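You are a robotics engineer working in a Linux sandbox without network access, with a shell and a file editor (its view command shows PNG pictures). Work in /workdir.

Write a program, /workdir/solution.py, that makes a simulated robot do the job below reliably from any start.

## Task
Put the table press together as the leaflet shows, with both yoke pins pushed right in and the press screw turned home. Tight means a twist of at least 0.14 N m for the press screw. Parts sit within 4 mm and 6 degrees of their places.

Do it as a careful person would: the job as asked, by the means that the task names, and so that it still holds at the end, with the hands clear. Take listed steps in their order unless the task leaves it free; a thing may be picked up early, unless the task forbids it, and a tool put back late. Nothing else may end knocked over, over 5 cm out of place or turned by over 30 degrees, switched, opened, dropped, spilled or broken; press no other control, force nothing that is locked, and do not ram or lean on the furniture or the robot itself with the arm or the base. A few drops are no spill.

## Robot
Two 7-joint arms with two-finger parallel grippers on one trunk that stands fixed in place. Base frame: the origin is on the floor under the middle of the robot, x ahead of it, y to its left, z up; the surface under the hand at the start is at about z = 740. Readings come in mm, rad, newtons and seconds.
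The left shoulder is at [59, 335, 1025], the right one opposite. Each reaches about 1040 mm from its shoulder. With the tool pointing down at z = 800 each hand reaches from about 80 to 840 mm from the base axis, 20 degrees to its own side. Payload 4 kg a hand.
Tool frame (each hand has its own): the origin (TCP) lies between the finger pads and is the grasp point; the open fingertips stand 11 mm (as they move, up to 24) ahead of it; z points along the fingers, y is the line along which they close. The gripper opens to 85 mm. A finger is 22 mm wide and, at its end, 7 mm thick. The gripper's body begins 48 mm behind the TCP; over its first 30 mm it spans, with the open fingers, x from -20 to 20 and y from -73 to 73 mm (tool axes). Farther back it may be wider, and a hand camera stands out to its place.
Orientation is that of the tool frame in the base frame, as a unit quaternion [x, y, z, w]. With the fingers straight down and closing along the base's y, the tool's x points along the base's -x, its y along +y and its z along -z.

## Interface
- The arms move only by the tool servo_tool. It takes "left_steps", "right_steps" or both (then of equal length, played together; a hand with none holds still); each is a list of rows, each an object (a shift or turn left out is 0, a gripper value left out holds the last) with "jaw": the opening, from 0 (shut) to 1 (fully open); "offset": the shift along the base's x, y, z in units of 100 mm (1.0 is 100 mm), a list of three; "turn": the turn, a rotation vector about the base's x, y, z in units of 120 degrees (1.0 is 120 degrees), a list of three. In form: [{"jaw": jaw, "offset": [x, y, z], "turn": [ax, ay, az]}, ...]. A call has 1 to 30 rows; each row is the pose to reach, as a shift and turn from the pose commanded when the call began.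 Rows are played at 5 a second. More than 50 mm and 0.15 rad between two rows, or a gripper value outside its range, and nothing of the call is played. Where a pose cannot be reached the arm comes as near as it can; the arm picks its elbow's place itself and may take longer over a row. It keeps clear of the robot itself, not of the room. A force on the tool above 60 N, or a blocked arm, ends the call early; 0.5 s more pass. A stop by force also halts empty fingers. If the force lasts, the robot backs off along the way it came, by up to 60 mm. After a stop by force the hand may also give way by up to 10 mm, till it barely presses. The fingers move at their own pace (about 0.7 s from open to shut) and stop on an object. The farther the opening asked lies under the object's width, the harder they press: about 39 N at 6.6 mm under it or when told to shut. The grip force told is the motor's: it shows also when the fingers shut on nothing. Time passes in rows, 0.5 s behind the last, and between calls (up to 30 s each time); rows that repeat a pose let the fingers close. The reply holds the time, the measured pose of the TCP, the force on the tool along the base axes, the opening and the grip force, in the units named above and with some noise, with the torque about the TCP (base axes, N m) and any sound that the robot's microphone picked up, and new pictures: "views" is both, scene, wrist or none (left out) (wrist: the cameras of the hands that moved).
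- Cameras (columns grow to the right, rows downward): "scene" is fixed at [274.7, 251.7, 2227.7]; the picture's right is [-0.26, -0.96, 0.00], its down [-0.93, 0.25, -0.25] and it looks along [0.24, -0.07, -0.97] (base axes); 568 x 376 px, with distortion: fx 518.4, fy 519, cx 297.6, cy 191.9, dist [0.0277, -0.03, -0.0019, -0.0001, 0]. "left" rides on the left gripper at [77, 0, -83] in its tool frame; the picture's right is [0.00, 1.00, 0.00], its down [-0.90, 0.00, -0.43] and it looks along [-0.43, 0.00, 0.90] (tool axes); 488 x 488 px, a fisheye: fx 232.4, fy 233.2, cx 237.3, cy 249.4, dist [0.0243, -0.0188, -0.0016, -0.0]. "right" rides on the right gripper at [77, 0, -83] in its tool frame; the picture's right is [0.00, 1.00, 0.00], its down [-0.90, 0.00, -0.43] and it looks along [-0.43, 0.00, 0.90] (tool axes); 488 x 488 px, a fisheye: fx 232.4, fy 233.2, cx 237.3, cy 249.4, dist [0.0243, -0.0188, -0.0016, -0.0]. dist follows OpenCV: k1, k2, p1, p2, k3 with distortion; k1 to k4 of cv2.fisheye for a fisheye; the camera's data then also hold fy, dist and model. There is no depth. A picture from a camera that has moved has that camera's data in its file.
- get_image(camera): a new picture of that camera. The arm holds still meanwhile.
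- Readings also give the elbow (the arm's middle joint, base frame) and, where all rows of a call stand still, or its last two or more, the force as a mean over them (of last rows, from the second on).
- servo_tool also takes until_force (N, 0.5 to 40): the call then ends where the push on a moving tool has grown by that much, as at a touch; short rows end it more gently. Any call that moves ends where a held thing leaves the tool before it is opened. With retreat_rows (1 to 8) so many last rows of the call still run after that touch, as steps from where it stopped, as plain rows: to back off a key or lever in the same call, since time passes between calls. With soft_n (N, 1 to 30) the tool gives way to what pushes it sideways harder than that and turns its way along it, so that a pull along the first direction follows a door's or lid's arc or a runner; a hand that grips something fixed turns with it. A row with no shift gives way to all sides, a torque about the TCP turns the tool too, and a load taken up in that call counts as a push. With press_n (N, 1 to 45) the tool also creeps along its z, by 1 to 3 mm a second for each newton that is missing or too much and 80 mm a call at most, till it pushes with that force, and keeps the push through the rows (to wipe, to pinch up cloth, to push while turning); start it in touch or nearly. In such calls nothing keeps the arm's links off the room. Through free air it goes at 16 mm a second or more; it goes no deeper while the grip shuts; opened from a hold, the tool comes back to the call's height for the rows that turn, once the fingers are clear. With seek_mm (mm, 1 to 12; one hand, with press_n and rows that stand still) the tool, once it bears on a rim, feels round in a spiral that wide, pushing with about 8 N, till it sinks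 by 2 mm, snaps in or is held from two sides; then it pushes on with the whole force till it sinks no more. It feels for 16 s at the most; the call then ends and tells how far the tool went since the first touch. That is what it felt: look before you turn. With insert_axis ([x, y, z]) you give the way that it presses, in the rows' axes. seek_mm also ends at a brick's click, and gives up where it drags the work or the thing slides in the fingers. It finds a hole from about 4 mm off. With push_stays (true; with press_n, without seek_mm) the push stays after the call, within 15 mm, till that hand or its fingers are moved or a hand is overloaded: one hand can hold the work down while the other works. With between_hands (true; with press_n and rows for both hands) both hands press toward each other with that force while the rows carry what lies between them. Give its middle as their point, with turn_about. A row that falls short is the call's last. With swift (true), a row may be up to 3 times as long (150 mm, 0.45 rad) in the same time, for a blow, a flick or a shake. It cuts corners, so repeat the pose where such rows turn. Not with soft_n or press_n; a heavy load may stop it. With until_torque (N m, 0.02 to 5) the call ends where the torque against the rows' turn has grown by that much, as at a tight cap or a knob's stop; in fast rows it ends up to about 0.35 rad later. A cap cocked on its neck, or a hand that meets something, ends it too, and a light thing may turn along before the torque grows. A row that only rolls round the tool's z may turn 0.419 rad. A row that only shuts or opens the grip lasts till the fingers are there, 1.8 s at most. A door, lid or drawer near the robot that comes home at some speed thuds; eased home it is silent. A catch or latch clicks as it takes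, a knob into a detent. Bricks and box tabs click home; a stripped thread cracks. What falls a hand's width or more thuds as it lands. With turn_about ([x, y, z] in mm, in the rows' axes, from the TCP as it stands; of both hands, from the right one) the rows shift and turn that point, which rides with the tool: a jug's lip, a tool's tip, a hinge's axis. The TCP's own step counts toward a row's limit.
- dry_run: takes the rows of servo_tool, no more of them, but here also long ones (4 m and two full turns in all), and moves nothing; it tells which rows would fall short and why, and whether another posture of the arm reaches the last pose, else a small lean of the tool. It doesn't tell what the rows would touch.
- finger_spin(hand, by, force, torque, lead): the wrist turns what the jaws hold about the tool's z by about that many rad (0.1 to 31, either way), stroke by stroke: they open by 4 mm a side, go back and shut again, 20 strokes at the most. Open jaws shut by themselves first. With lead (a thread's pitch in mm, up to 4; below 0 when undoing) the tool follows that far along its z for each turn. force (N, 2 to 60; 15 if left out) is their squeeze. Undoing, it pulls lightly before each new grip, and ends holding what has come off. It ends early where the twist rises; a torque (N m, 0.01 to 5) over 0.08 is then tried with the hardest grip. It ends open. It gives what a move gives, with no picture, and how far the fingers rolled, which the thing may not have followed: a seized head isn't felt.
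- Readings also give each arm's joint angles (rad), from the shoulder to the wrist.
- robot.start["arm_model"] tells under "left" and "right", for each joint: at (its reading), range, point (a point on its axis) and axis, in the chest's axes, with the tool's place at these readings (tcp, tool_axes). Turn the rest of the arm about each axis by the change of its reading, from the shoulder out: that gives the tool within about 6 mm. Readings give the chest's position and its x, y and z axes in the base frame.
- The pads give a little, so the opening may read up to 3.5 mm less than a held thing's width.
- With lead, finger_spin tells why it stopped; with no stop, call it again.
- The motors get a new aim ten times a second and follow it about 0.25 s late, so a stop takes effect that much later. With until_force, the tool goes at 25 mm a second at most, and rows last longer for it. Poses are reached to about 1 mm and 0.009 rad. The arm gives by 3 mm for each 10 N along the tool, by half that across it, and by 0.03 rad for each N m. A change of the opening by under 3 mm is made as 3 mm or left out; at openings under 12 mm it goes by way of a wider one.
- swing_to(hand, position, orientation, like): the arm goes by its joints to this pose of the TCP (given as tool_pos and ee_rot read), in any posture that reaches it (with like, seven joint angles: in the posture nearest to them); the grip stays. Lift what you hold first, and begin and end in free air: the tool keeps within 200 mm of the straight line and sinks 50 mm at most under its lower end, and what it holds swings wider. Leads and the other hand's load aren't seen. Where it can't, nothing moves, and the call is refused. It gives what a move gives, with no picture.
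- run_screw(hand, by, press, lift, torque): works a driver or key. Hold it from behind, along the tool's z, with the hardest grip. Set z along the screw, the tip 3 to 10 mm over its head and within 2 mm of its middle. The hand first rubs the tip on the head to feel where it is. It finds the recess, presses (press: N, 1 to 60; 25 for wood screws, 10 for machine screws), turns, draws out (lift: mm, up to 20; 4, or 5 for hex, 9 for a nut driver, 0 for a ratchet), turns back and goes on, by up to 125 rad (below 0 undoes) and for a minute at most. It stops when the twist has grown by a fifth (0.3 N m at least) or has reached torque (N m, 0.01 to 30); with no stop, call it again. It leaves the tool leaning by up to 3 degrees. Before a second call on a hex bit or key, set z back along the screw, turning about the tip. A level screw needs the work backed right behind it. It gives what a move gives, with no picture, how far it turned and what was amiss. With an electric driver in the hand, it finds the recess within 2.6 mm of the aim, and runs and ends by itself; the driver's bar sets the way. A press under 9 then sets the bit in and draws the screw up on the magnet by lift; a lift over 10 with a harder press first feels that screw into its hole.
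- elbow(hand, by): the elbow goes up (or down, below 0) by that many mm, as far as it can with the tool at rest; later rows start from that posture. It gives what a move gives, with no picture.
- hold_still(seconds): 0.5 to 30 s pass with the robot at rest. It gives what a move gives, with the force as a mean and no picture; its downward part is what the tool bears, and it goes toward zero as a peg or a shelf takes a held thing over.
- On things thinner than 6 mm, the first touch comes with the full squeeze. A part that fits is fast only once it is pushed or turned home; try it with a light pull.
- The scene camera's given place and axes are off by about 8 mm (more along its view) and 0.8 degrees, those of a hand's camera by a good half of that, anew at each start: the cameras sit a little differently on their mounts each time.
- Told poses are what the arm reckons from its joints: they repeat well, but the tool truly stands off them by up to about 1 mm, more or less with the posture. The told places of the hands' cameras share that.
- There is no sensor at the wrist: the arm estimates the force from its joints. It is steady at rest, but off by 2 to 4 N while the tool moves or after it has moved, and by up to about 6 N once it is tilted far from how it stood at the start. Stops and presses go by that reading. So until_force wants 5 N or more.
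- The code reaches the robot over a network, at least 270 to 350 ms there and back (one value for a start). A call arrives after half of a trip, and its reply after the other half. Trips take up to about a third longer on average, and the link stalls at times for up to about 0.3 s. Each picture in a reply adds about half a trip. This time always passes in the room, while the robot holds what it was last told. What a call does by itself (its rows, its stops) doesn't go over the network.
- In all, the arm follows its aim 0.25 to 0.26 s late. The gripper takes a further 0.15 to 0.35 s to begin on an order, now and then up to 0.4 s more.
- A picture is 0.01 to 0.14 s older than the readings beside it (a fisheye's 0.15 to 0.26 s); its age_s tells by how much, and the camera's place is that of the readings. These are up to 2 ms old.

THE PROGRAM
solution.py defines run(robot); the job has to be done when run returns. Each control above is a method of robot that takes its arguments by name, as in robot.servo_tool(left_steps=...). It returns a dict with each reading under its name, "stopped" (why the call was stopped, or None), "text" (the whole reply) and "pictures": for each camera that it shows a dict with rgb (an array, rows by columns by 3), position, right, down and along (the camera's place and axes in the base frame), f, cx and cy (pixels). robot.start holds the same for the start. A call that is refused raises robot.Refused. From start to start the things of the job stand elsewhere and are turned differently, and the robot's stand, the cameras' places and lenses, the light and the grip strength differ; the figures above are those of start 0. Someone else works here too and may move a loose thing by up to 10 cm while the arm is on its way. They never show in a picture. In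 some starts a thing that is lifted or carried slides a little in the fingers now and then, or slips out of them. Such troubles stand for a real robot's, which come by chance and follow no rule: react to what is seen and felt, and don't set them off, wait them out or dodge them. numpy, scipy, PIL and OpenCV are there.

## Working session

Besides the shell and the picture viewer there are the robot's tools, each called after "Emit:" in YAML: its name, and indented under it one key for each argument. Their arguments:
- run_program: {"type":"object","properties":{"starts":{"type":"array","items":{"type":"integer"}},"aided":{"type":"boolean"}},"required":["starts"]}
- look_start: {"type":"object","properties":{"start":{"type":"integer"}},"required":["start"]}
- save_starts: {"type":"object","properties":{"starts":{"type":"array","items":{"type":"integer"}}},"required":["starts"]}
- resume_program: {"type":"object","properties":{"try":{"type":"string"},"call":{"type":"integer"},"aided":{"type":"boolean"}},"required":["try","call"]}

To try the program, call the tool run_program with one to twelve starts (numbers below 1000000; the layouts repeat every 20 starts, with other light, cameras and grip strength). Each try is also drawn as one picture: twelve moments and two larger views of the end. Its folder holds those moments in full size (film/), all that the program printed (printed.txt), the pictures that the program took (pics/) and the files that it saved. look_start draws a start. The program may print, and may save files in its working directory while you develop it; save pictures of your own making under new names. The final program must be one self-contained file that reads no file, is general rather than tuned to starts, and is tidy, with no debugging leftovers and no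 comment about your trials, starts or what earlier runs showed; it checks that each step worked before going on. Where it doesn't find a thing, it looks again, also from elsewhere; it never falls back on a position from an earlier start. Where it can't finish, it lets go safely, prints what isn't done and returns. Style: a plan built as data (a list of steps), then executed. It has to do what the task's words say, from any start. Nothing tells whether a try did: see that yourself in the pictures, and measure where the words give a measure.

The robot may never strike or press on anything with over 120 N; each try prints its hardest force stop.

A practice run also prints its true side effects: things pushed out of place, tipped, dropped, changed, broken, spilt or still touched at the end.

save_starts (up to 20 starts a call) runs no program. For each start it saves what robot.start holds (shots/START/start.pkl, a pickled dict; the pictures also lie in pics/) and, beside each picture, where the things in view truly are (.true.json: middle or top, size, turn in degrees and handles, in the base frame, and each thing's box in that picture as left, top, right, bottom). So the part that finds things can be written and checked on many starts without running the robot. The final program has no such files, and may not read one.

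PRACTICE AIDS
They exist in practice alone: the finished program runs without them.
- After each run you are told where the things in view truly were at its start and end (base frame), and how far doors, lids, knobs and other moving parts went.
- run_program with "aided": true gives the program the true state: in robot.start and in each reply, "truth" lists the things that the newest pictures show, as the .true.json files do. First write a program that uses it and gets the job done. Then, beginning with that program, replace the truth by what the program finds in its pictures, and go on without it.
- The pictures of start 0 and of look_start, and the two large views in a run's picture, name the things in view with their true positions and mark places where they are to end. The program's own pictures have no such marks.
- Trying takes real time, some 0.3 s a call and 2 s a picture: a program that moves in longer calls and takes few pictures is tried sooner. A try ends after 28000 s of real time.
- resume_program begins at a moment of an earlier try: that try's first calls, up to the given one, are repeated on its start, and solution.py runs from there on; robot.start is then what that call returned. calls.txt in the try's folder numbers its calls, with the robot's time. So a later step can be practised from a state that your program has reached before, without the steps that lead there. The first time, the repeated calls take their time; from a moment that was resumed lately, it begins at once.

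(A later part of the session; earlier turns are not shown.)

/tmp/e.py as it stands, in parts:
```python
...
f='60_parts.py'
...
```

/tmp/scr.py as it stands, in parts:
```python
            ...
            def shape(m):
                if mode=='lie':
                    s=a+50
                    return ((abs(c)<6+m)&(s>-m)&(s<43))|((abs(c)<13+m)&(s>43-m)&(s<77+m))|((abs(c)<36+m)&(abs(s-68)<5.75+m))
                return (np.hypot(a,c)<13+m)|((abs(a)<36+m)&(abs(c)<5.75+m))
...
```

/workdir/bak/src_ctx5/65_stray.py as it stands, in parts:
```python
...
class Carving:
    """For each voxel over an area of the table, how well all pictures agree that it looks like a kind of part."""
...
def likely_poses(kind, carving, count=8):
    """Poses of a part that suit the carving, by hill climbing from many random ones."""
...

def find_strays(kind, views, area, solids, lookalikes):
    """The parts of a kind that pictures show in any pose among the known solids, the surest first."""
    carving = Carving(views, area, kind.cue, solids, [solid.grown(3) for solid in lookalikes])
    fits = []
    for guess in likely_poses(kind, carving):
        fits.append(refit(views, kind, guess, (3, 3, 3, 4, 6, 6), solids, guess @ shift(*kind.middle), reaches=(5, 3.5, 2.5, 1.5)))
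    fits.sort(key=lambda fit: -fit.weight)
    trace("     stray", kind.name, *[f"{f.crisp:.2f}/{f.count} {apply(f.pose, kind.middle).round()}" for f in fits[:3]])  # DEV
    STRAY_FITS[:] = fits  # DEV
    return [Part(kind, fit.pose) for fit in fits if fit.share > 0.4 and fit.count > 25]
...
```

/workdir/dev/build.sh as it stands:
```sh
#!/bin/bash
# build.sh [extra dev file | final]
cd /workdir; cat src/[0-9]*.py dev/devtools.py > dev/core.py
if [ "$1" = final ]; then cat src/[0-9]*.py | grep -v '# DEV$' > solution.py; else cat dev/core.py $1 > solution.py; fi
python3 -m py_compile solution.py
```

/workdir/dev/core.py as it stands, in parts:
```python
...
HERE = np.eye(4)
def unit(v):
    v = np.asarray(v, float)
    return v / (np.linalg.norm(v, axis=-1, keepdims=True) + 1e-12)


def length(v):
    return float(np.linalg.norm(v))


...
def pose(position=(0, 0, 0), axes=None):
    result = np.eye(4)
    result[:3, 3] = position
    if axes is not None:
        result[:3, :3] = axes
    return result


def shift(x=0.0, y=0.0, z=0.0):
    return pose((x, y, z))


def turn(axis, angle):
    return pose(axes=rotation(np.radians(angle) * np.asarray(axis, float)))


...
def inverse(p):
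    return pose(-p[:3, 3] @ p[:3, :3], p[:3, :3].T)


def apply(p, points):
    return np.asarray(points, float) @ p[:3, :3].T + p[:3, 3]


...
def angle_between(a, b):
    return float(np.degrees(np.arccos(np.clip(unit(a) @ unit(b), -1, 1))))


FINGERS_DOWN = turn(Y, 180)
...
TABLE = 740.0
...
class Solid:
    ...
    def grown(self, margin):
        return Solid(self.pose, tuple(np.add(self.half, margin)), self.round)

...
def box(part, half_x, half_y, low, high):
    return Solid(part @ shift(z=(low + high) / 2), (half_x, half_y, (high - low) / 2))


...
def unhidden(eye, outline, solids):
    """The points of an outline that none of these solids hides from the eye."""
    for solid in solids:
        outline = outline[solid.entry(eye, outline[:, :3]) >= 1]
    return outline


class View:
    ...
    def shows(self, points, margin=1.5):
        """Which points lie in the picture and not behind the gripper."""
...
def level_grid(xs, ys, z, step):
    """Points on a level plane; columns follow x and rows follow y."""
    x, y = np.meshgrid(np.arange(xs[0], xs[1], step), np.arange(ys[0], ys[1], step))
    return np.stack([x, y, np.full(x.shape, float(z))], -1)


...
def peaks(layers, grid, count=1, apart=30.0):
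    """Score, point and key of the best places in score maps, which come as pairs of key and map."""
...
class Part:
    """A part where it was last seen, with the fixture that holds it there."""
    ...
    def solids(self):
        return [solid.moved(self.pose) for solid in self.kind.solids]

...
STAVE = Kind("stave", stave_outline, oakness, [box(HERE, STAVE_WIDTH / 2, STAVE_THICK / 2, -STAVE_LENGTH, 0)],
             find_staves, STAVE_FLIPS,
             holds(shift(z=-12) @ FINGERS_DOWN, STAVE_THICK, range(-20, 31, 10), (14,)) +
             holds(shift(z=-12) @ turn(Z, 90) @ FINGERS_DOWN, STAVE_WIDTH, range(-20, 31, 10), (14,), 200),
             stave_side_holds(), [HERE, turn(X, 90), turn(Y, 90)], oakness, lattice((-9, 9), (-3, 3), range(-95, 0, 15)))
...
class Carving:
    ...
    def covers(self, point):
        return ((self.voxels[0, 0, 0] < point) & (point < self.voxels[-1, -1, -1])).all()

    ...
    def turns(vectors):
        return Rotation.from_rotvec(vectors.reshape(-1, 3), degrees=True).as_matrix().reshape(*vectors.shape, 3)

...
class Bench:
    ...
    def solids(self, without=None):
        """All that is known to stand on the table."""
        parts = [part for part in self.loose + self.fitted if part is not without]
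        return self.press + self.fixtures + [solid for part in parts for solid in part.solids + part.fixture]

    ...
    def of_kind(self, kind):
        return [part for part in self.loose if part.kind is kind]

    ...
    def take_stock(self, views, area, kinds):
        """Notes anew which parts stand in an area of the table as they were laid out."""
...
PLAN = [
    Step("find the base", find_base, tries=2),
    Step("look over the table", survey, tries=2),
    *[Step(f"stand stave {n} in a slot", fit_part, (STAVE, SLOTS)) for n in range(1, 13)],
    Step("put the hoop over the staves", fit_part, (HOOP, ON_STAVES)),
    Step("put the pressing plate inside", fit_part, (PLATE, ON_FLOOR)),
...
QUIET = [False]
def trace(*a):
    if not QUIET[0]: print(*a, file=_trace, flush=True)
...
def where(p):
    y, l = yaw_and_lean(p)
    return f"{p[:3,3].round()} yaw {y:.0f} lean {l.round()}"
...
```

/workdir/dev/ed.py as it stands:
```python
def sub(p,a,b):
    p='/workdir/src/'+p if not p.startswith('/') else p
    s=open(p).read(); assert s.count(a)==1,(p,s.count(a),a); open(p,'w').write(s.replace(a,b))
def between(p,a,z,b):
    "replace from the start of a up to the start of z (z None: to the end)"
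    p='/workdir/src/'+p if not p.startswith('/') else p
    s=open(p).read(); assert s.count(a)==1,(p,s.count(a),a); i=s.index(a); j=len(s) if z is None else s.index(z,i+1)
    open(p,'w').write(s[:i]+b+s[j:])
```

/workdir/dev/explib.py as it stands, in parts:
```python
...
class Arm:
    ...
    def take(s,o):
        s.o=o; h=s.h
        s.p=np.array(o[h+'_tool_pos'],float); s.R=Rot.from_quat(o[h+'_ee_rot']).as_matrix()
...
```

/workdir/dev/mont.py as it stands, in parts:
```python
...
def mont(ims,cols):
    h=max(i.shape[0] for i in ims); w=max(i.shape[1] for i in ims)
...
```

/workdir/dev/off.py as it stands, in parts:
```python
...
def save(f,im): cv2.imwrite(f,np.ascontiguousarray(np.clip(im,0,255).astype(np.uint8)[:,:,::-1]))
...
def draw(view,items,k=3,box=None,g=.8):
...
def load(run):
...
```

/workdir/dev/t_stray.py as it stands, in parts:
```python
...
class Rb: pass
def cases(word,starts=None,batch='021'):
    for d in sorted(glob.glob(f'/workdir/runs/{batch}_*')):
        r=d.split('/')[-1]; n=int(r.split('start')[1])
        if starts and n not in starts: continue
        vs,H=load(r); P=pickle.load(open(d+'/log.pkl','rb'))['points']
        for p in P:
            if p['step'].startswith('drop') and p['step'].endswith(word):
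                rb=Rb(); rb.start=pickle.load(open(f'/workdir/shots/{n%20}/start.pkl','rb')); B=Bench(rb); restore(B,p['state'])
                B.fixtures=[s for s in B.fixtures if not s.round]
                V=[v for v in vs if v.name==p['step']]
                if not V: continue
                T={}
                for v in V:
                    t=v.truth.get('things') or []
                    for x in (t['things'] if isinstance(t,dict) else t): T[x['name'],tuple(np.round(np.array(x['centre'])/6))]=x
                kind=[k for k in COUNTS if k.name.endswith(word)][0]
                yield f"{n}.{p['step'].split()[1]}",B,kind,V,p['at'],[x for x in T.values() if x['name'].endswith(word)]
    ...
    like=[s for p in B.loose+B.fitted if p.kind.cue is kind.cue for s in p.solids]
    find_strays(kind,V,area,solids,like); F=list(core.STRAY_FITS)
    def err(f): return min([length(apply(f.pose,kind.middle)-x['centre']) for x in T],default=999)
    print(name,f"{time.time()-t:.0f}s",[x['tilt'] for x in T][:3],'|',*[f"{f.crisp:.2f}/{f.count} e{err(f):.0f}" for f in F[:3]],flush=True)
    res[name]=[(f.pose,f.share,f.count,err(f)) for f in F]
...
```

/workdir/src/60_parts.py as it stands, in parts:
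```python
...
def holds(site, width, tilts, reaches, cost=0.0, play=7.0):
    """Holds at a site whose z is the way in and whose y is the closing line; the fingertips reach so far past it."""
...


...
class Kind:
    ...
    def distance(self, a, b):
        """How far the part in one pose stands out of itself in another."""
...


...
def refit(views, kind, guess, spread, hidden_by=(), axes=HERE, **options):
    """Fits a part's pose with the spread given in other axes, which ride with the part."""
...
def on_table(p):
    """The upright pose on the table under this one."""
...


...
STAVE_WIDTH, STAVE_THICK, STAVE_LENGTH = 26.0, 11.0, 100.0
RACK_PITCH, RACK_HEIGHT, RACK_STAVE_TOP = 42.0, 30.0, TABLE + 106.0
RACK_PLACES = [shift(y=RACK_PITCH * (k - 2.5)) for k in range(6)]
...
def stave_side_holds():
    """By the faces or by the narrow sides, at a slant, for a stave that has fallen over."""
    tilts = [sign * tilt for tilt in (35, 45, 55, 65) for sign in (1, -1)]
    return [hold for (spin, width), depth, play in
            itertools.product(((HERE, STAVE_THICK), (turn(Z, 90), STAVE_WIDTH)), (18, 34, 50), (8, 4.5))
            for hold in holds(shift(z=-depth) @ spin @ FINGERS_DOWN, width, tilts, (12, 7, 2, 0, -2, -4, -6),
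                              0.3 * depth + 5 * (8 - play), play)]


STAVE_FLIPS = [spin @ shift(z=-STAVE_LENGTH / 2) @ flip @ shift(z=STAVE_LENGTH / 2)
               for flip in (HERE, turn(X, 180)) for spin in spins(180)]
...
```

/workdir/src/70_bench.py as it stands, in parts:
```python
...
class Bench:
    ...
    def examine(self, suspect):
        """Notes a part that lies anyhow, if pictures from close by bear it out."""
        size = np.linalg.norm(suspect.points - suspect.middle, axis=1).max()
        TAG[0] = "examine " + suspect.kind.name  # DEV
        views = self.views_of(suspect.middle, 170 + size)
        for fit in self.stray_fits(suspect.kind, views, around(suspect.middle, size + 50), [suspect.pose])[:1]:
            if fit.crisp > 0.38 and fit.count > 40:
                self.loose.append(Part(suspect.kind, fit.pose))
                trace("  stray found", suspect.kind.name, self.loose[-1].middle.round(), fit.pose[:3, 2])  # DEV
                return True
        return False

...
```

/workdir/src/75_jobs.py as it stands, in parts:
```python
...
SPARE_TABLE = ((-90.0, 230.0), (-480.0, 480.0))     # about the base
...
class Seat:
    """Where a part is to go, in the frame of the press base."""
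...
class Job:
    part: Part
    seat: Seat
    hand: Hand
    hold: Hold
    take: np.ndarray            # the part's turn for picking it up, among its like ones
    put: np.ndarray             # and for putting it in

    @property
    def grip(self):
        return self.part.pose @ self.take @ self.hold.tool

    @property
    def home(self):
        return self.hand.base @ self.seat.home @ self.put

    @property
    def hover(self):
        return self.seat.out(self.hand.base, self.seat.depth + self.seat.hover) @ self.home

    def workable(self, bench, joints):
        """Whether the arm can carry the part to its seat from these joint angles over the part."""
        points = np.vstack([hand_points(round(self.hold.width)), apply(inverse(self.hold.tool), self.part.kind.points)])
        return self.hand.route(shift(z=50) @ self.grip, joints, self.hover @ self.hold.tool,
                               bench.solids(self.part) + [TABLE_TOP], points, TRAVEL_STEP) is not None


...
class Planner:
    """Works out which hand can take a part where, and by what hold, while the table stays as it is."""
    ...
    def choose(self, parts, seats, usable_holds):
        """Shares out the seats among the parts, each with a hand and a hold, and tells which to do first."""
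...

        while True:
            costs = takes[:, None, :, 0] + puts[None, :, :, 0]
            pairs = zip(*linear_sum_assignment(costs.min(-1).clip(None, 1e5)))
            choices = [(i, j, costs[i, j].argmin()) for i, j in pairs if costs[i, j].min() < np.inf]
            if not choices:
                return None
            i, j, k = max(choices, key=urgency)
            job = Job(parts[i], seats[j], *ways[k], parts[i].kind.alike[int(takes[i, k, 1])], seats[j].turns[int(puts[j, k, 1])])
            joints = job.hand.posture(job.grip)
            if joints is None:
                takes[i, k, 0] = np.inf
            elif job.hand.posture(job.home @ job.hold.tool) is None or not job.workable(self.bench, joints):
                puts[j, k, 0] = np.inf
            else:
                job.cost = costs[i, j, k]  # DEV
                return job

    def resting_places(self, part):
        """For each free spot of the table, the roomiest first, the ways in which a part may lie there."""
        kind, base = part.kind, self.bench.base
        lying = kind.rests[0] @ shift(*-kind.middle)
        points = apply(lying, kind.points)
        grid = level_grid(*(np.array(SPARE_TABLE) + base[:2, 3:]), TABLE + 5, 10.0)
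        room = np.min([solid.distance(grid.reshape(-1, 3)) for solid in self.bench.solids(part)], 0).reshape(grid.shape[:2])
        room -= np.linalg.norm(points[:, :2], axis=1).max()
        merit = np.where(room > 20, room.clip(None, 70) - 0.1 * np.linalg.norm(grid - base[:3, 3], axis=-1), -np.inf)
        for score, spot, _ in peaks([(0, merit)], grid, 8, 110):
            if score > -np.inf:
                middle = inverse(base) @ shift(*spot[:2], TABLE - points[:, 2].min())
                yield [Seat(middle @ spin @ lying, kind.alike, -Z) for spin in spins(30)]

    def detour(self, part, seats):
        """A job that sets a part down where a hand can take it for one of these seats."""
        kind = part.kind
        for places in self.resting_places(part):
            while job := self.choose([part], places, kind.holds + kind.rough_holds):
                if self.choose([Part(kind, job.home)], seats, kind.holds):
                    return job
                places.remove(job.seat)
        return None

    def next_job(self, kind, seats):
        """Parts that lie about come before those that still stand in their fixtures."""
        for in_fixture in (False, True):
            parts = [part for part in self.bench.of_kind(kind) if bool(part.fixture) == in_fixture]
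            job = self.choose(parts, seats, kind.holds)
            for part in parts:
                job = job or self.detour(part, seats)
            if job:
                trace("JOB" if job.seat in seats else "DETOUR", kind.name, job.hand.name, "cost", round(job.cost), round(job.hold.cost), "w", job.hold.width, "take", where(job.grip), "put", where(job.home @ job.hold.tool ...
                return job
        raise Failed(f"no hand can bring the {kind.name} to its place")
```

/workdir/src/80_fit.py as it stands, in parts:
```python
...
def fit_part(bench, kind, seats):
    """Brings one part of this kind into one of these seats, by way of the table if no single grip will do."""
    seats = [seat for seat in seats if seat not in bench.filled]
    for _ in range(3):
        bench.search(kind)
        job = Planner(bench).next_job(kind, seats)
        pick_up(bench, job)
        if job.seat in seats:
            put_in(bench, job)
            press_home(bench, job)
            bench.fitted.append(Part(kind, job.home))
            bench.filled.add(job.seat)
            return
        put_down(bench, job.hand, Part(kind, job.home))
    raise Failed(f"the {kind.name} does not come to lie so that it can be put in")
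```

```bash
cd /workdir && python3 - <<'E'
import sys; sys.path.insert(0,'dev')
from ed import *
sub('75_jobs.py','''    put: np.ndarray             # and for putting it in
''','''    put: np.ndarray             # and for putting it in
    cost: float
''')
sub('75_jobs.py','''            job = Job(parts[i], seats[j], *ways[k], parts[i].kind.alike[int(takes[i, k, 1])], seats[j].turns[int(puts[j, k, 1])])
''','''            take, put = parts[i].kind.alike[int(takes[i, k, 1])], seats[j].turns[int(puts[j, k, 1])]
            job = Job(parts[i], seats[j], *ways[k], take, put, costs[i, j, k])
''')
sub('75_jobs.py','''                job.cost = costs[i, j, k]  # DEV
''','')
between('75_jobs.py','    def detour(','    def next_job','''    def detours(self, part, seats):
        """Jobs that set a part down where a hand can take it for one of these seats; their cost counts both moves."""
        kind = part.kind
        for places in self.resting_places(part):
            while job := self.choose([part], places, kind.holds + kind.rough_holds):
                places.remove(job.seat)
                if onward := self.choose([Part(kind, job.home)], seats, kind.holds):
                    yield replace(job, cost=job.cost + onward.cost)

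''')
sub('75_jobs.py','''job = job or self.detour(part, seats)''','''job = job or min(itertools.islice(self.detours(part, seats), 8), key=lambda detour: detour.cost, default=None)''')
E
cat > dev/t_drop.py <<'E'
"t_drop.py word : planner on the found strays"
import sys; sys.path.insert(0,'/workdir/dev')
from t_stray import *
QUIET[0]=True
word=sys.argv[1]; R=pickle.load(open(f'/tmp/stray_{word}.pkl','rb'))
for name,B,kind,V,at,T in cases(word,list(map(int,sys.argv[2:]))):
    if name not in R or R[name][0][3]>5: continue
    part=Part(kind,R[name][0][0]); t=time.time()
    B.loose=[p for p in B.loose if p.kind is not kind or p.fixture and length(p.middle-part.middle)>10]+[part]
    seats=[s.arguments[1] for s in PLAN if s.arguments and s.arguments[0] is kind][0]
    if kind is STAVE:
        B.fitted=[Part(STAVE,B.base@s.home) for s in seats[1:]]; seats=seats[:1]
    P=Planner(B); j=P.choose([part],seats,kind.holds); how='direct'
    if not j: j=min(itertools.islice(P.detours(part,seats),8),key=lambda d:d.cost,default=None); how='detour'
    print(name,(part.middle-B.base[:3,3]*(1,1,0)).round(),'axes z',part.pose[2,:3].round(2),f'{time.time()-t:.0f}s',
      (f"{how} {j.hand.name[0]} c{j.cost:.0f} h{j.hold.cost:.0f} w{j.hold.width:.0f} p{j.hold.play} {angle_between(j.grip[:3,2],-Z):.0f}/{angle_between((j.home@j.hold.tool)[:3,2],-Z):.0f}" if j else 'NONE takes %d'%sum(P.take(part,h,o)[0]<np.inf for h in B.hands for o in kind.holds+kind.rough_holds)),flush=True)
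E
dev/build.sh; export OMP_NUM_THREADS=1; ls /tmp/stray_*; (timeout 570 python3 dev/t_plan.py 12 14 15 16 17 18 19 > /tmp/p1.txt 2>&1 & timeout 570 python3 dev/t_drop.py stave > /tmp/p2.txt 2>&1; wait); cut -d'|' -f5- /tmp/p1.txt; cat /tmp/p2.txt
```

```text
/tmp/stray_hoop.pkl
/tmp/stray_pin.pkl
/tmp/stray_plate.pkl
/tmp/stray_screw.pkl
/tmp/stray_stave.pkl
/tmp/stray_yoke.pkl
 pin l c14 11/21 a0/0 2s | pin l c16 15/33 a0/16 1s 

 pin r c12 0/20 a30/6 2s | pin l c9 10/20 a0/19 1s 

 pin l c16 15/25 a0/22 2s | pin l c12 0/20 a0/0 2s | screw r c55 15/90 a0/0 1s
 pin r c12 0/20 a0/0 2s | pin l c12 0/20 a0/23 2s | screw r c67 20/70 a0/0 1s
 pin l c12 0/20 a0/0 2s | pin l c12 0/20 a0/14 1s | screw r c75 16/90 a0/0 1s
 pin r c12 0/20 a0/0 2s | pin l c12 0/30 a1/22 1s | screw r c32 10/80 a0/0 2s
 pin r c12 0/20 a0/0 2s | pin l c12 0/20 a0/30 1s | screw r c32 10/90 a0/0 1s
20.2 [  71. -152.  751.] axes z [-1.    0.04 -0.01] 5s detour r c219 h62 w11 p8 26/65
20.6 [  66. -112.  759.] axes z [-0.86 -0.5   0.12] 1s NONE takes 0
21.0 [146. 153. 807.] axes z [ 0.33 -0.41  0.85] 10s detour l c160 h62 w26 p8 21/35
21.2 [ 132. -134.  769.] axes z [-0.04  1.   -0.  ] 1s NONE takes 0
22.0 [113. -93. 753.] axes z [-1.    0.02  0.01] 1s NONE takes 0
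22.2 [113. -94. 752.] axes z [-1.   -0.01  0.03] 1s NONE takes 0
22.6 [130.  72. 746.] axes z [0.   1.   0.01] 8s detour l c168 h54 w26 p8 24/65
23.6 [-17.  64. 808.] axes z [-0.77 -0.64 -0.01] 0s NONE takes 0
25.0 [ 71. 119. 744.] axes z [0.28 0.96 0.01] 0s NONE takes 0
25.2 [ 69. 120. 747.] axes z [-0.59  0.81 -0.04] 0s NONE takes 0
26.0 [  34. -190.  776.] axes z [-1.    0.01  0.  ] 1s NONE takes 0
26.2 [  33. -189.  776.] axes z [-1.   -0.   -0.01] 1s NONE takes 0
28.2 [-119.  195.  753.] axes z [-1.   -0.02 -0.01] 35s detour r c151 h32 w11 p8 34/55
28.6 [  73. -105.  750.] axes z [0.13 0.99 0.09] 1s NONE takes 0
29.0 [146. -74. 749.] axes z [0.48 0.88 0.  ] 0s NONE takes 0
31.0 [-126.  149.  744.] axes z [ 0.03  1.   -0.01] 0s NONE takes 0
31.2 [-79. 111. 754.] axes z [-0.35  0.93  0.12] 7s detour r c201 h66 w26 p8 38/65
31.6 [121.  47. 753.] axes z [-1.    0.03 -0.  ] 7s detour l c171 h62 w11 p8 25/65
33.0 [ 71.  79. 790.] axes z [0.   0.01 1.  ] 10s detour l c102 h16 w26 p8 35/35
35.0 [  7. 175. 790.] axes z [ 0. -0.  1.] 0s direct l c29 h0 w11 p7.0 0/0
35.2 [-114. -235.  772.] axes z [-0.92  0.15  0.37] 10s detour l c165 h60 w11 p8 16/55
38.0 [-29. -62. 857.] axes z [0. 0. 1.] 30s detour r c104 h16 w26 p8 35/35
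38.2 [ 66. 144. 789.] axes z [ 0.01 -0.    1.  ] 0s direct l c28 h0 w11 p7.0 0/0
```

```bash
cd /workdir && cat /tmp/p1.txt | cut -c1-20,130- | grep -A1 -B1 DETOUR | cut -c1-200; grep DETOUR /tmp/p1.txt; cat > /tmp/show.py <<'E'
import sys; sys.path.insert(0,'/workdir/dev')
from t_stray import *
QUIET[0]=True; word=sys.argv[1]; want=sys.argv[2:]
R=pickle.load(open(f'/tmp/stray_{word}.pkl','rb')); ims=[]
for name,B,kind,V,at,T in cases(word,[int(float(w)) for w in want]):
    if name not in want: continue
    p=R[name][0][0]; mid=apply(p,kind.middle)
    print(name,[(t['centre'],t['tilt'],t['foot_top_z']) for t in T if length(mid-t['centre'])<15][:1])
    sol=B.solids()
    v=max(V,key=lambda v:len(unhidden(v.eye,apply(p,kind.points)[v.shows(apply(p,kind.points))],sol))-0.05*length(v.eye-mid))
    im=draw(v,[(p,kind.outline)],k=2,box=170); cv2.putText(im,name,(5,20),0,.7,(255,255,0),2); ims.append(im)
save('/workdir/v/a.png',mont(ims,5))
E
OMP_NUM_THREADS=1 python3 /tmp/show.py stave 20.6 21.2 22.0 23.6 25.0 26.0 28.6 29.0 31.0 38.0
```

```text
12 t0 missing {} r0 in l c14 11/21 a0/0 2s | pin l c16 15/33 a0/16 1s 
  DETOUR press screwr c61 20/90 a0/0 10s
14 t9 missing {} l20 | pin r c12 0/20 a30/6 2s | pin l c9 10/20 a0/19 1s 
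  DETOUR press screw 10/80 a0/0 15s
15 t12 missing {} r0pin l c16 15/25 a0/22 2s | pin l c12 0/20 a0/0 2s | screw r c55 15/90 a0/0 1s
  DETOUR press screw right c304 [ 847. -161.  773.] yaw 145 lean [21.  5.] -> [ 796. -319.  772.] yaw 117 lean [25. -3.] | screw r c61 20/90 a0/0 10s
  DETOUR press screw right c217 [770. -77. 771.] yaw -132 lean [18. 24.] -> [500. 379. 771.] yaw -90 lean [ 0. 30.] | screw l c32 10/80 a0/0 15s
20.6 [([656.0, 8.0, 760.0], 83, [740.0, 779.0])]
21.2 [([622.0, 37.0, 769.0], 90, [764.0, 775.0])]
22.0 [([553.0, -24.0, 753.0], 90, [740.0, 766.0])]
23.6 [([573.0, 233.0, 812.0], 90, [807.0, 818.0])]
25.0 [([558.0, 191.0, 745.0], 90, [740.0, 751.0])]
26.0 [([522.0, 31.0, 777.0], 90, [764.0, 790.0])]
28.6 [([612.0, -84.0, 751.0], 95, [740.0, 762.0])]
29.0 [([585.0, -3.0, 745.0], 90, [740.0, 751.0])]
31.0 [([364.0, 318.0, 745.0], 90, [740.0, 751.0])]
38.0 [([411.0, 59.0, 857.0], 0, [807.0, 907.0])]
```

View /workdir/v/a.png

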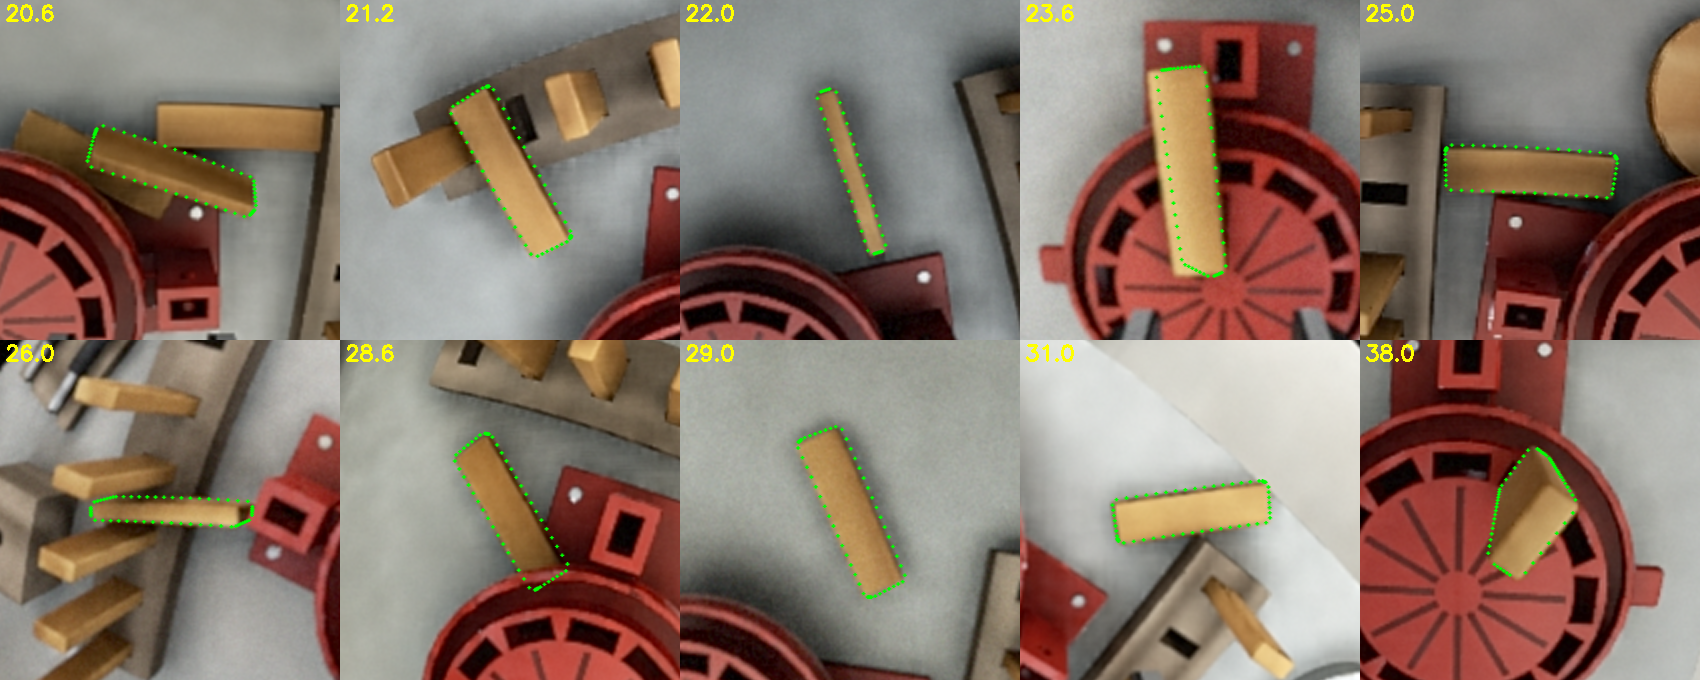

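```bash
cd /workdir && python3 - <<'E'
import sys; sys.path.insert(0,'dev')
from ed import *
between('65_stray.py','def find_strays',None,'''def settled(kind, guess):
    """The poses near this one in which a part rests squarely on something level."""
    middle, found = apply(guess, kind.middle), []
    for rest in kind.rests:
        up = max(((guess @ like)[:3, :3] @ rest[2, :3] for like in kind.alike), key=lambda axis: axis[2])
        if angle_between(up, Z) < 60:
            upright = turn(unit(np.cross(up, Z)), angle_between(up, Z))
            found.append(shift(*middle) @ upright @ shift(*-middle) @ guess)
    return found


def find_strays(kind, views, area, solids, lookalikes, guesses):
    """Fits of a part in any pose among the known solids, the surest first. A level pose is the likelier one."""
    carving = Carving(views, area, kind.cue, solids, [solid.grown(3) for solid in lookalikes])

    def fitted(guess, tilt):
        for _ in range(2):
            fit = refit(views, kind, guess, (3, 3, 3, tilt, tilt, 6), solids, pose(apply(guess, kind.middle)),
                        reaches=(5, 3.5, 2.5, 1.5))
            guess = fit.pose
        return fit.weight * (1 if tilt else 1.25), fit

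    fits = sorted((fitted(guess, 5) for guess in [*guesses, *likely_poses(kind, carving)]), key=lambda pair: -pair[0])
    fits += [fitted(guess, 0) for _, fit in fits[:4] for guess in settled(kind, fit.pose)]
    fits = [fit for _, fit in sorted(fits, key=lambda pair: -pair[0]) if carving.covers(apply(fit.pose, kind.middle))]
    trace("     stray", kind.name, *[f"{f.crisp:.2f}/{f.count} {apply(f.pose, kind.middle).round()}" for f in fits[:3]])  # DEV
    return fits
''')
sub('60_parts.py','42.0, 30.0, TABLE + 106.0','42.0, 24.0, TABLE + 106.0')
between('60_parts.py','    tilts = [sign * tilt','STAVE_FLIPS =','''    tilts = [sign * tilt for tilt in (35, 45, 55, 65, 80, 95, 110) for sign in (1, -1)]
    return [hold for (spin, width), depth, play in
            itertools.product(((HERE, STAVE_THICK), (turn(Z, 90), STAVE_WIDTH)), (15, 32, 50), (8, 4.5))
            for hold in holds(shift(z=-depth) @ spin @ FINGERS_DOWN, width, tilts, (11, 6, 3, 1, -1, -3, -5),
                              0.3 * depth + 5 * (8 - play), play)]


''')
between('75_jobs.py','    def resting_places(','    def next_job','''    def resting_places(self, part, rests):
        """For each free spot of the table, the roomiest first, the ways in which a part may lie there."""
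        kind, base = part.kind, self.bench.base
        lyings = [rest @ shift(*-kind.middle) for rest in rests]
        lyings = [shift(z=TABLE - apply(lying, kind.points)[:, 2].min()) @ lying for lying in lyings]
        grid = level_grid(*(np.array(SPARE_TABLE) + base[:2, 3:]), TABLE + 5, 10.0)
        room = np.min([solid.distance(grid.reshape(-1, 3)) for solid in self.bench.solids(part)], 0).reshape(grid.shape[:2])
        room -= max(np.linalg.norm(apply(lying, kind.points)[:, :2], axis=1).max() for lying in lyings)
        merit = np.where(room > 20, room.clip(None, 70) - 0.1 * np.linalg.norm(grid - base[:3, 3], axis=-1), -np.inf)
        for score, spot, _ in peaks([(0, merit)], grid, 8, 110):
            if score > -np.inf:
                yield [Seat(inverse(base) @ shift(*spot[:2]) @ spin @ lying, kind.alike, -Z)
                       for spin in spins(45) for lying in lyings]

    def detours(self, part, seats, stops):
        """Jobs that set a part down so that it can go on to one of these seats, with so many stops on the table."""
        kind = part.kind
        for places in self.resting_places(part, kind.rests[:1] if stops == 1 else kind.rests[1:3]):
            while job := self.choose([part], places, kind.holds + kind.rough_holds):
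                places.remove(job.seat)
                lying = Part(kind, job.home)
                onward = self.choose([lying], seats, kind.holds) if stops == 1 else next(self.detours(lying, seats, 1), None)
                if onward:
                    yield replace(job, cost=job.cost + onward.cost)

    def job_for(self, parts, seats):
        """A job that brings one of these parts to a seat, or a step nearer; None if there is none."""
        job = self.choose(parts, seats, parts[0].kind.holds)
        for (stops, choice), part in itertools.product(((1, 8), (2, 2)), parts):
            if job is None and len(part.kind.rests) >= stops:
                job = min(itertools.islice(self.detours(part, seats, stops), choice), key=lambda way: way.cost, default=None)
        return job

''')
between('75_jobs.py','            job = self.choose(parts, seats, kind.holds)','                trace("JOB"','''            if job := parts and self.job_for(parts, seats):
''')
sub('80_fit.py','for _ in range(3):\n        bench.search','for _ in range(4):\n        bench.search')
sub('/workdir/dev/t_stray.py','find_strays(kind,V,area,solids,like); F=list(core.STRAY_FITS)','F=find_strays(kind,V,B.on_table(area),solids,like,[])')
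sub('/workdir/dev/t_stray.py','''*[f"{f.crisp:.2f}/{f.count} e{err(f):.0f}" for f in F[:3]],flush=True)''','''*[f"{f.crisp:.2f}/{f.count} e{err(f):.0f}" for f in F[:2]],F[0].pose[2,:3].round(2),flush=True)''')
sub('/workdir/dev/t_stray.py','''    if kind is STAVE:
        B.take_stock(V,area,[STAVE]); T=[x for x in T if not any(length(p.middle-x['centre'])<8 for p in B.of_kind(kind))]
''','')
sub('/workdir/dev/t_stray.py','''                B.fixtures=[s for s in B.fixtures if not s.round]
''','''                B.fixtures=[s for s in B.fixtures if not s.round]
                low=lambda ss:[box(on_table(s.pose),25,26,0,24) if tuple(s.half)==(25,26,15) else s for s in ss]
                B.fixtures=low(B.fixtures)
                for q in B.loose: q.fixture=low(q.fixture)
''')
sub('/workdir/dev/t_drop.py','''        B.fitted=[Part(STAVE,B.base@s.home) for s in seats[1:]]; seats=seats[:1]
    P=Planner(B); j=P.choose([part],seats,kind.holds); how='direct'
    if not j: j=min(itertools.islice(P.detours(part,seats),8),key=lambda d:d.cost,default=None); how='detour'
''','''        full=[s for s in seats[::2] if length(apply(B.base@s.home,(0,0,-50))-part.middle)>62]
        B.fitted=[Part(STAVE,B.base@s.home) for s in full]; seats=[s for s in seats if s not in full]
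    if any(length(part.middle-m)<5 for m in SEEN): continue
    SEEN.append(part.middle)
    P=Planner(B); j=P.job_for([part],seats); how=j and ('direct' if j.seat in seats else 'detour up %s'%j.home[2,:3].round())
''')
sub('/workdir/dev/t_drop.py','QUIET[0]=True\n','QUIET[0]=True; SEEN=[]\n')
E
dev/build.sh; export OMP_NUM_THREADS=1; (timeout 570 python3 dev/t_stray.py stave > /tmp/p1.txt 2>&1 & timeout 570 python3 dev/t_stray.py pin > /tmp/p2.txt 2>&1; wait); cat /tmp/p1.txt /tmp/p2.txt
```

```text
20.0 6s [0] | 0.94/217 e1 0.94/217 e1 [ 0. -0.  1.]
20.2 5s [94, 90] | 0.54/102 e2 0.53/101 e2 [-1. -0.  0.]
20.6 6s [94, 83, 90] | 0.61/145 e1 0.61/145 e1 [-0.85  0.52 -0.13]
21.0 6s [32] | 0.69/146 e1 0.68/145 e1 [-0.33  0.43  0.84]
21.2 6s [32, 90] | 0.64/141 e1 0.64/141 e1 [0. 1. 0.]
22.0 6s [90] | 0.86/187 e2 0.86/187 e2 [-1. -0. -0.]
22.2 5s [90, 90] | 0.92/202 e1 0.92/202 e1 [-1. -0.  0.]
22.6 5s [90, 90, 90] | 0.93/191 e1 0.93/191 e1 [-0.  1.  0.]
23.0 6s [0, 0] | 0.79/190 e0 0.79/190 e0 [0. 0. 1.]
23.2 6s [0, 0, 0] | 0.88/126 e2 0.88/126 e2 [-0. -0.  1.]
23.6 5s [6, 0, 90] | 0.54/128 e1 0.37/83 e4 [ 0. -1.  0.]
25.0 6s [90] | 0.62/133 e1 0.62/133 e1 [ 0.  1. -0.]
25.2 6s [90, 90] | 0.62/135 e2 0.62/135 e2 [-0.  1.  0.]
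26.0 6s [90] | 0.60/111 e1 0.60/111 e1 [-1. -0. -0.]
26.2 6s [90, 0] | 0.77/179 e1 0.77/179 e1 [0. 0. 1.]
28.0 6s [0] | 0.91/160 e1 0.91/159 e1 [ 0. -0.  1.]
28.2 5s [90, 0] | 0.90/190 e1 0.90/190 e1 [0. 0. 1.]
28.6 5s [90, 90, 95] | 0.83/98 e4 0.83/98 e4 [-0.  1. -0.]
29.0 6s [90] | 0.93/208 e1 0.93/208 e1 [-0.  1. -0.]
29.2 5s [0, 90] | 0.77/132 e1 0.77/132 e1 [-0.  0.  1.]
29.6 5s [0, 0, 90] | 0.24/43 e111 0.20/45 e118 [ 0. -1. -0.]
31.0 6s [90] | 0.83/171 e1 0.83/171 e1 [-0.  1.  0.]
31.2 5s [90, 96] | 0.61/141 e2 0.60/130 e1 [-0.36  0.93  0.12]
31.6 5s [90, 96, 90] | 0.93/198 e1 0.94/200 e1 [-1. -0. -0.]
33.0 6s [0] | 0.74/154 e0 0.74/153 e0 [0. 0. 1.]
33.2 5s [90, 0] | 0.40/58 e11 0.39/54 e11 [ 1. -0.  0.]
33.6 5s [90, 17, 90] | 0.63/123 e2 0.61/122 e2 [0. 1. 0.]
35.0 6s [0, 0] | 0.86/200 e1 0.86/200 e1 [0. 0. 1.]
35.2 5s [0, 0, 112] | 0.84/155 e2 0.84/154 e2 [-0.92  0.14  0.37]
38.0 6s [0] | 0.83/190 e0 0.83/190 e0 [-0. -0.  1.]
38.2 6s [0, 0] | 0.95/223 e1 0.95/223 e1 [ 0. -0.  1.]
20.1 6s [90, 90] | 0.54/171 e4 0.54/171 e4 [0.94 0.34 0.  ]
21.1 6s [90, 90] | 0.86/312 e1 0.86/312 e1 [ 1. -0. -0.]
21.4 6s [90, 90] | 0.85/311 e1 0.85/311 e1 [-1. -0. -0.]
22.1 6s [90, 90] | 0.20/104 e160 0.21/76 e163 [ 0.99 -0.09  0.11]
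22.4 6s [90, 90] | 0.75/277 e1 0.75/277 e1 [ 0.94 -0.34  0.  ]
23.1 6s [90, 90] | 0.63/221 e3 0.63/221 e3 [-1. -0.  0.]
25.1 7s [90, 90] | 0.82/315 e1 0.82/315 e1 [-1. -0.  0.]
25.4 6s [90, 137] | 0.79/307 e3 0.79/307 e3 [-1. -0.  0.]
26.1 7s [90, 90] | 0.78/282 e1 0.78/282 e1 [1. 0. 0.]
26.4 6s [90, 90] | 0.75/304 e1 0.75/304 e1 [1. 0. 0.]
28.1 6s [90, 90] | 0.44/43 e273 0.44/43 e273 [-0.98 -0.17  0.  ]
28.4 6s [90, 90] | 0.71/201 e3 0.71/201 e3 [ 0.98 -0.17  0.  ]
29.1 5s [90, 90] | 0.28/56 e459 0.27/58 e459 [-0.  0.  1.]
29.4 5s [90, 90] | 0.43/163 e3 0.37/165 e34 [-0.45 -0.19 -0.87]
31.1 6s [90, 90] | 0.59/176 e1 0.59/176 e1 [-0.98 -0.17  0.  ]
31.4 6s [90, 90] | 0.68/193 e2 0.68/193 e2 [0.94 0.34 0.  ]
33.1 7s [90, 86] | 0.76/266 e2 0.76/266 e2 [0.98 0.17 0.  ]
33.4 6s [90, 90] | 0.65/268 e2 0.65/268 e2 [-0.98  0.17 -0.  ]
35.1 7s [90, 90] | 0.74/272 e1 0.74/272 e1 [0.98 0.17 0.  ]
35.4 7s [132, 90] | 0.67/237 e2 0.65/236 e3 [0.66 0.13 0.74]
```

```bash
cd /workdir && sed -i 's/fit.crisp > 0.38 and fit.count > 40/fit.crisp > 0.38 and fit.count > 55/' src/70_bench.py && dev/build.sh; export OMP_NUM_THREADS=1; (timeout 575 python3 dev/t_drop.py stave > /tmp/p1.txt 2>&1 & (timeout 200 python3 dev/t_drop.py pin; for w in plate hoop screw; do python3 dev/t_stray.py $w >/dev/null; done ) > /tmp/p2.txt 2>&1; wait); cat /tmp/p1.txt /tmp/p2.txt
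```

```text
20.0 [ 71. -94. 789.] axes z [ 0. -0.  1.] 0s direct l c32 h0 w11 p7.0 0/0
20.2 [  71. -152.  751.] axes z [-1. -0.  0.] 9s detour up [0. 0. 1.] r c170 h54 w11 p8 25/65
20.6 [  66. -112.  759.] axes z [-0.85  0.52 -0.13] 2s NONE takes 0
21.0 [146. 153. 806.] axes z [-0.33  0.43  0.84] 9s detour up [0. 0. 1.] l c155 h47 w26 p8 21/35
21.2 [ 133. -134.  768.] axes z [0. 1. 0.] 9s detour up [ 0. -1.  0.] l c235 h49 w26 p8 5/5
22.0 [113. -93. 752.] axes z [-1. -0. -0.] 14s detour up [ 0.  0. -1.] r c154 h53 w11 p8 20/70
22.6 [130.  71. 745.] axes z [-0.  1.  0.] 11s detour up [ 0.  0. -1.] l c169 h67 w26 p8 20/70
23.0 [-103. -146.  814.] axes z [0. 0. 1.] 1s direct l c29 h0 w11 p7.0 0/0
23.6 [-18.  65. 812.] axes z [ 0. -1.  0.] 10s detour up [0. 0. 1.] l c162 h46 w26 p8 35/55
25.0 [ 70. 119. 744.] axes z [ 0.  1. -0.] 1s NONE takes 0
26.0 [  34. -189.  776.] axes z [-1. -0. -0.] 12s detour up [-1.  0. -0.] l c198 h33 w11 p8 5/5
26.2 [  65. -100.  790.] axes z [0. 0. 1.] 0s direct l c41 h3 w11 p7.0 10/10
28.0 [ 12. 164. 790.] axes z [ 0. -0.  1.] 0s direct l c29 h0 w11 p7.0 0/0
28.6 [  73. -104.  748.] axes z [-0.  1. -0.] 5s detour up [ 0.  0. -1.] r c207 h80 w26 p8 20/70
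29.0 [145. -73. 745.] axes z [-0.  1. -0.] 12s detour up [0. 0. 1.] l c161 h58 w26 p8 25/65
29.2 [ 14. 217. 795.] axes z [-0.  0.  1.] 1s direct l c26 h0 w11 p7.0 0/0
31.0 [-126.  149.  744.] axes z [-0.  1.  0.] 6s detour up [0. 1. 0.] l c255 h53 w26 p8 5/5
31.2 [-79. 111. 754.] axes z [-0.36  0.93  0.12] 9s detour up [0. 0. 1.] r c196 h61 w26 p8 38/65
31.6 [121.  47. 753.] axes z [-1. -0. -0.] 6s detour up [0. 0. 1.] l c170 h61 w11 p8 25/65
33.0 [ 71.  79. 790.] axes z [0. 0. 1.] 0s direct l c135 h9 w11 p7.0 30/30
33.6 [  21. -184.  768.] axes z [0. 1. 0.] 9s detour up [0. 0. 1.] l c147 h44 w26 p8 25/65
35.0 [  7. 175. 789.] axes z [0. 0. 1.] 1s direct l c29 h0 w11 p7.0 0/0
35.2 [-114. -235.  771.] axes z [-0.92  0.14  0.37] 14s detour up [0. 0. 1.] l c147 h48 w11 p8 15/55
38.0 [-29. -62. 857.] axes z [-0. -0.  1.] 0s direct l c27 h0 w11 p7.0 0/0
38.2 [ 66. 144. 789.] axes z [ 0. -0.  1.] 0s direct l c28 h0 w11 p7.0 0/0
20.1 [ -31. -264.  744.] axes z [0.94 0.34 0.  ] 1s NONE takes 0
21.1 [-140.    3.  748.] axes z [ 1. -0. -0.] 1s direct l c55 h8 w16 p6 15/15
22.4 [ -92. -211.  771.] axes z [ 0.94 -0.34  0.  ] 2s direct r c47 h9 w16 p6 0/0
23.1 [ -15. -228.  745.] axes z [-1. -0.  0.] 1s NONE takes 0
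25.1 [-134.  -78.  747.] axes z [-1. -0.  0.] 2s direct l c36 h0 w16 p6 0/0
26.1 [ -19. -274.  748.] axes z [1. 0. 0.] 1s NONE takes 0
26.4 [ -52. -153.  747.] axes z [1. 0. 0.] 2s direct r c44 h0 w16 p6 0/0
28.4 [ -71. -314.  757.] axes z [ 0.98 -0.17  0.  ] 1s direct r c51 h12 w16 p6 0/0
29.4 [ -48. -247.  749.] axes z [-0.45 -0.19 -0.87] 1s direct r c74 h8 w16 p6 38/25
31.1 [  -6. -240.  748.] axes z [-0.98 -0.17  0.  ] 1s NONE takes 0
31.4 [  -3. -258.  746.] axes z [0.94 0.34 0.  ] 1s NONE takes 0
33.1 [ -21. -297.  760.] axes z [0.98 0.17 0.  ] 2s direct l c59 h6 w16 p6 0/0
33.4 [ -36. -289.  759.] axes z [-0.98  0.17 -0.  ] 2s direct r c47 h9 w16 p6 0/0
35.1 [ -63. -241.  748.] axes z [0.98 0.17 0.  ] 16s detour up [1. 0. 0.] l c101 h12 w16 p4.5 20/0
35.4 [ -88. -151.  771.] axes z [0.66 0.13 0.74] 1s direct r c86 h14 w16 p6 54/5
```

```bash
cd /workdir; ls; wc -l src/*; cat dev/build.sh
```

```text
__pycache__
bak
dev
pics
runs
shots
solution.py
src
start0
v
   119 src/10_geometry.py
    65 src/20_chain.py
    97 src/25_solids.py
   383 src/30_vision.py
   233 src/40_hand.py
    90 src/50_base.py
   430 src/60_parts.py
    95 src/65_stray.py
   204 src/70_bench.py
   173 src/75_jobs.py
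   213 src/80_fit.py
    89 src/85_screw.py
    86 src/90_plan.py
  2277 total
#!/bin/bash
# build.sh [extra dev file | final]
cd /workdir; cat src/[0-9]*.py dev/devtools.py > dev/core.py
if [ "$1" = final ]; then cat src/[0-9]*.py | grep -v '# DEV$' > solution.py; else cat dev/core.py $1 > solution.py; fi
python3 -m py_compile solution.py
```

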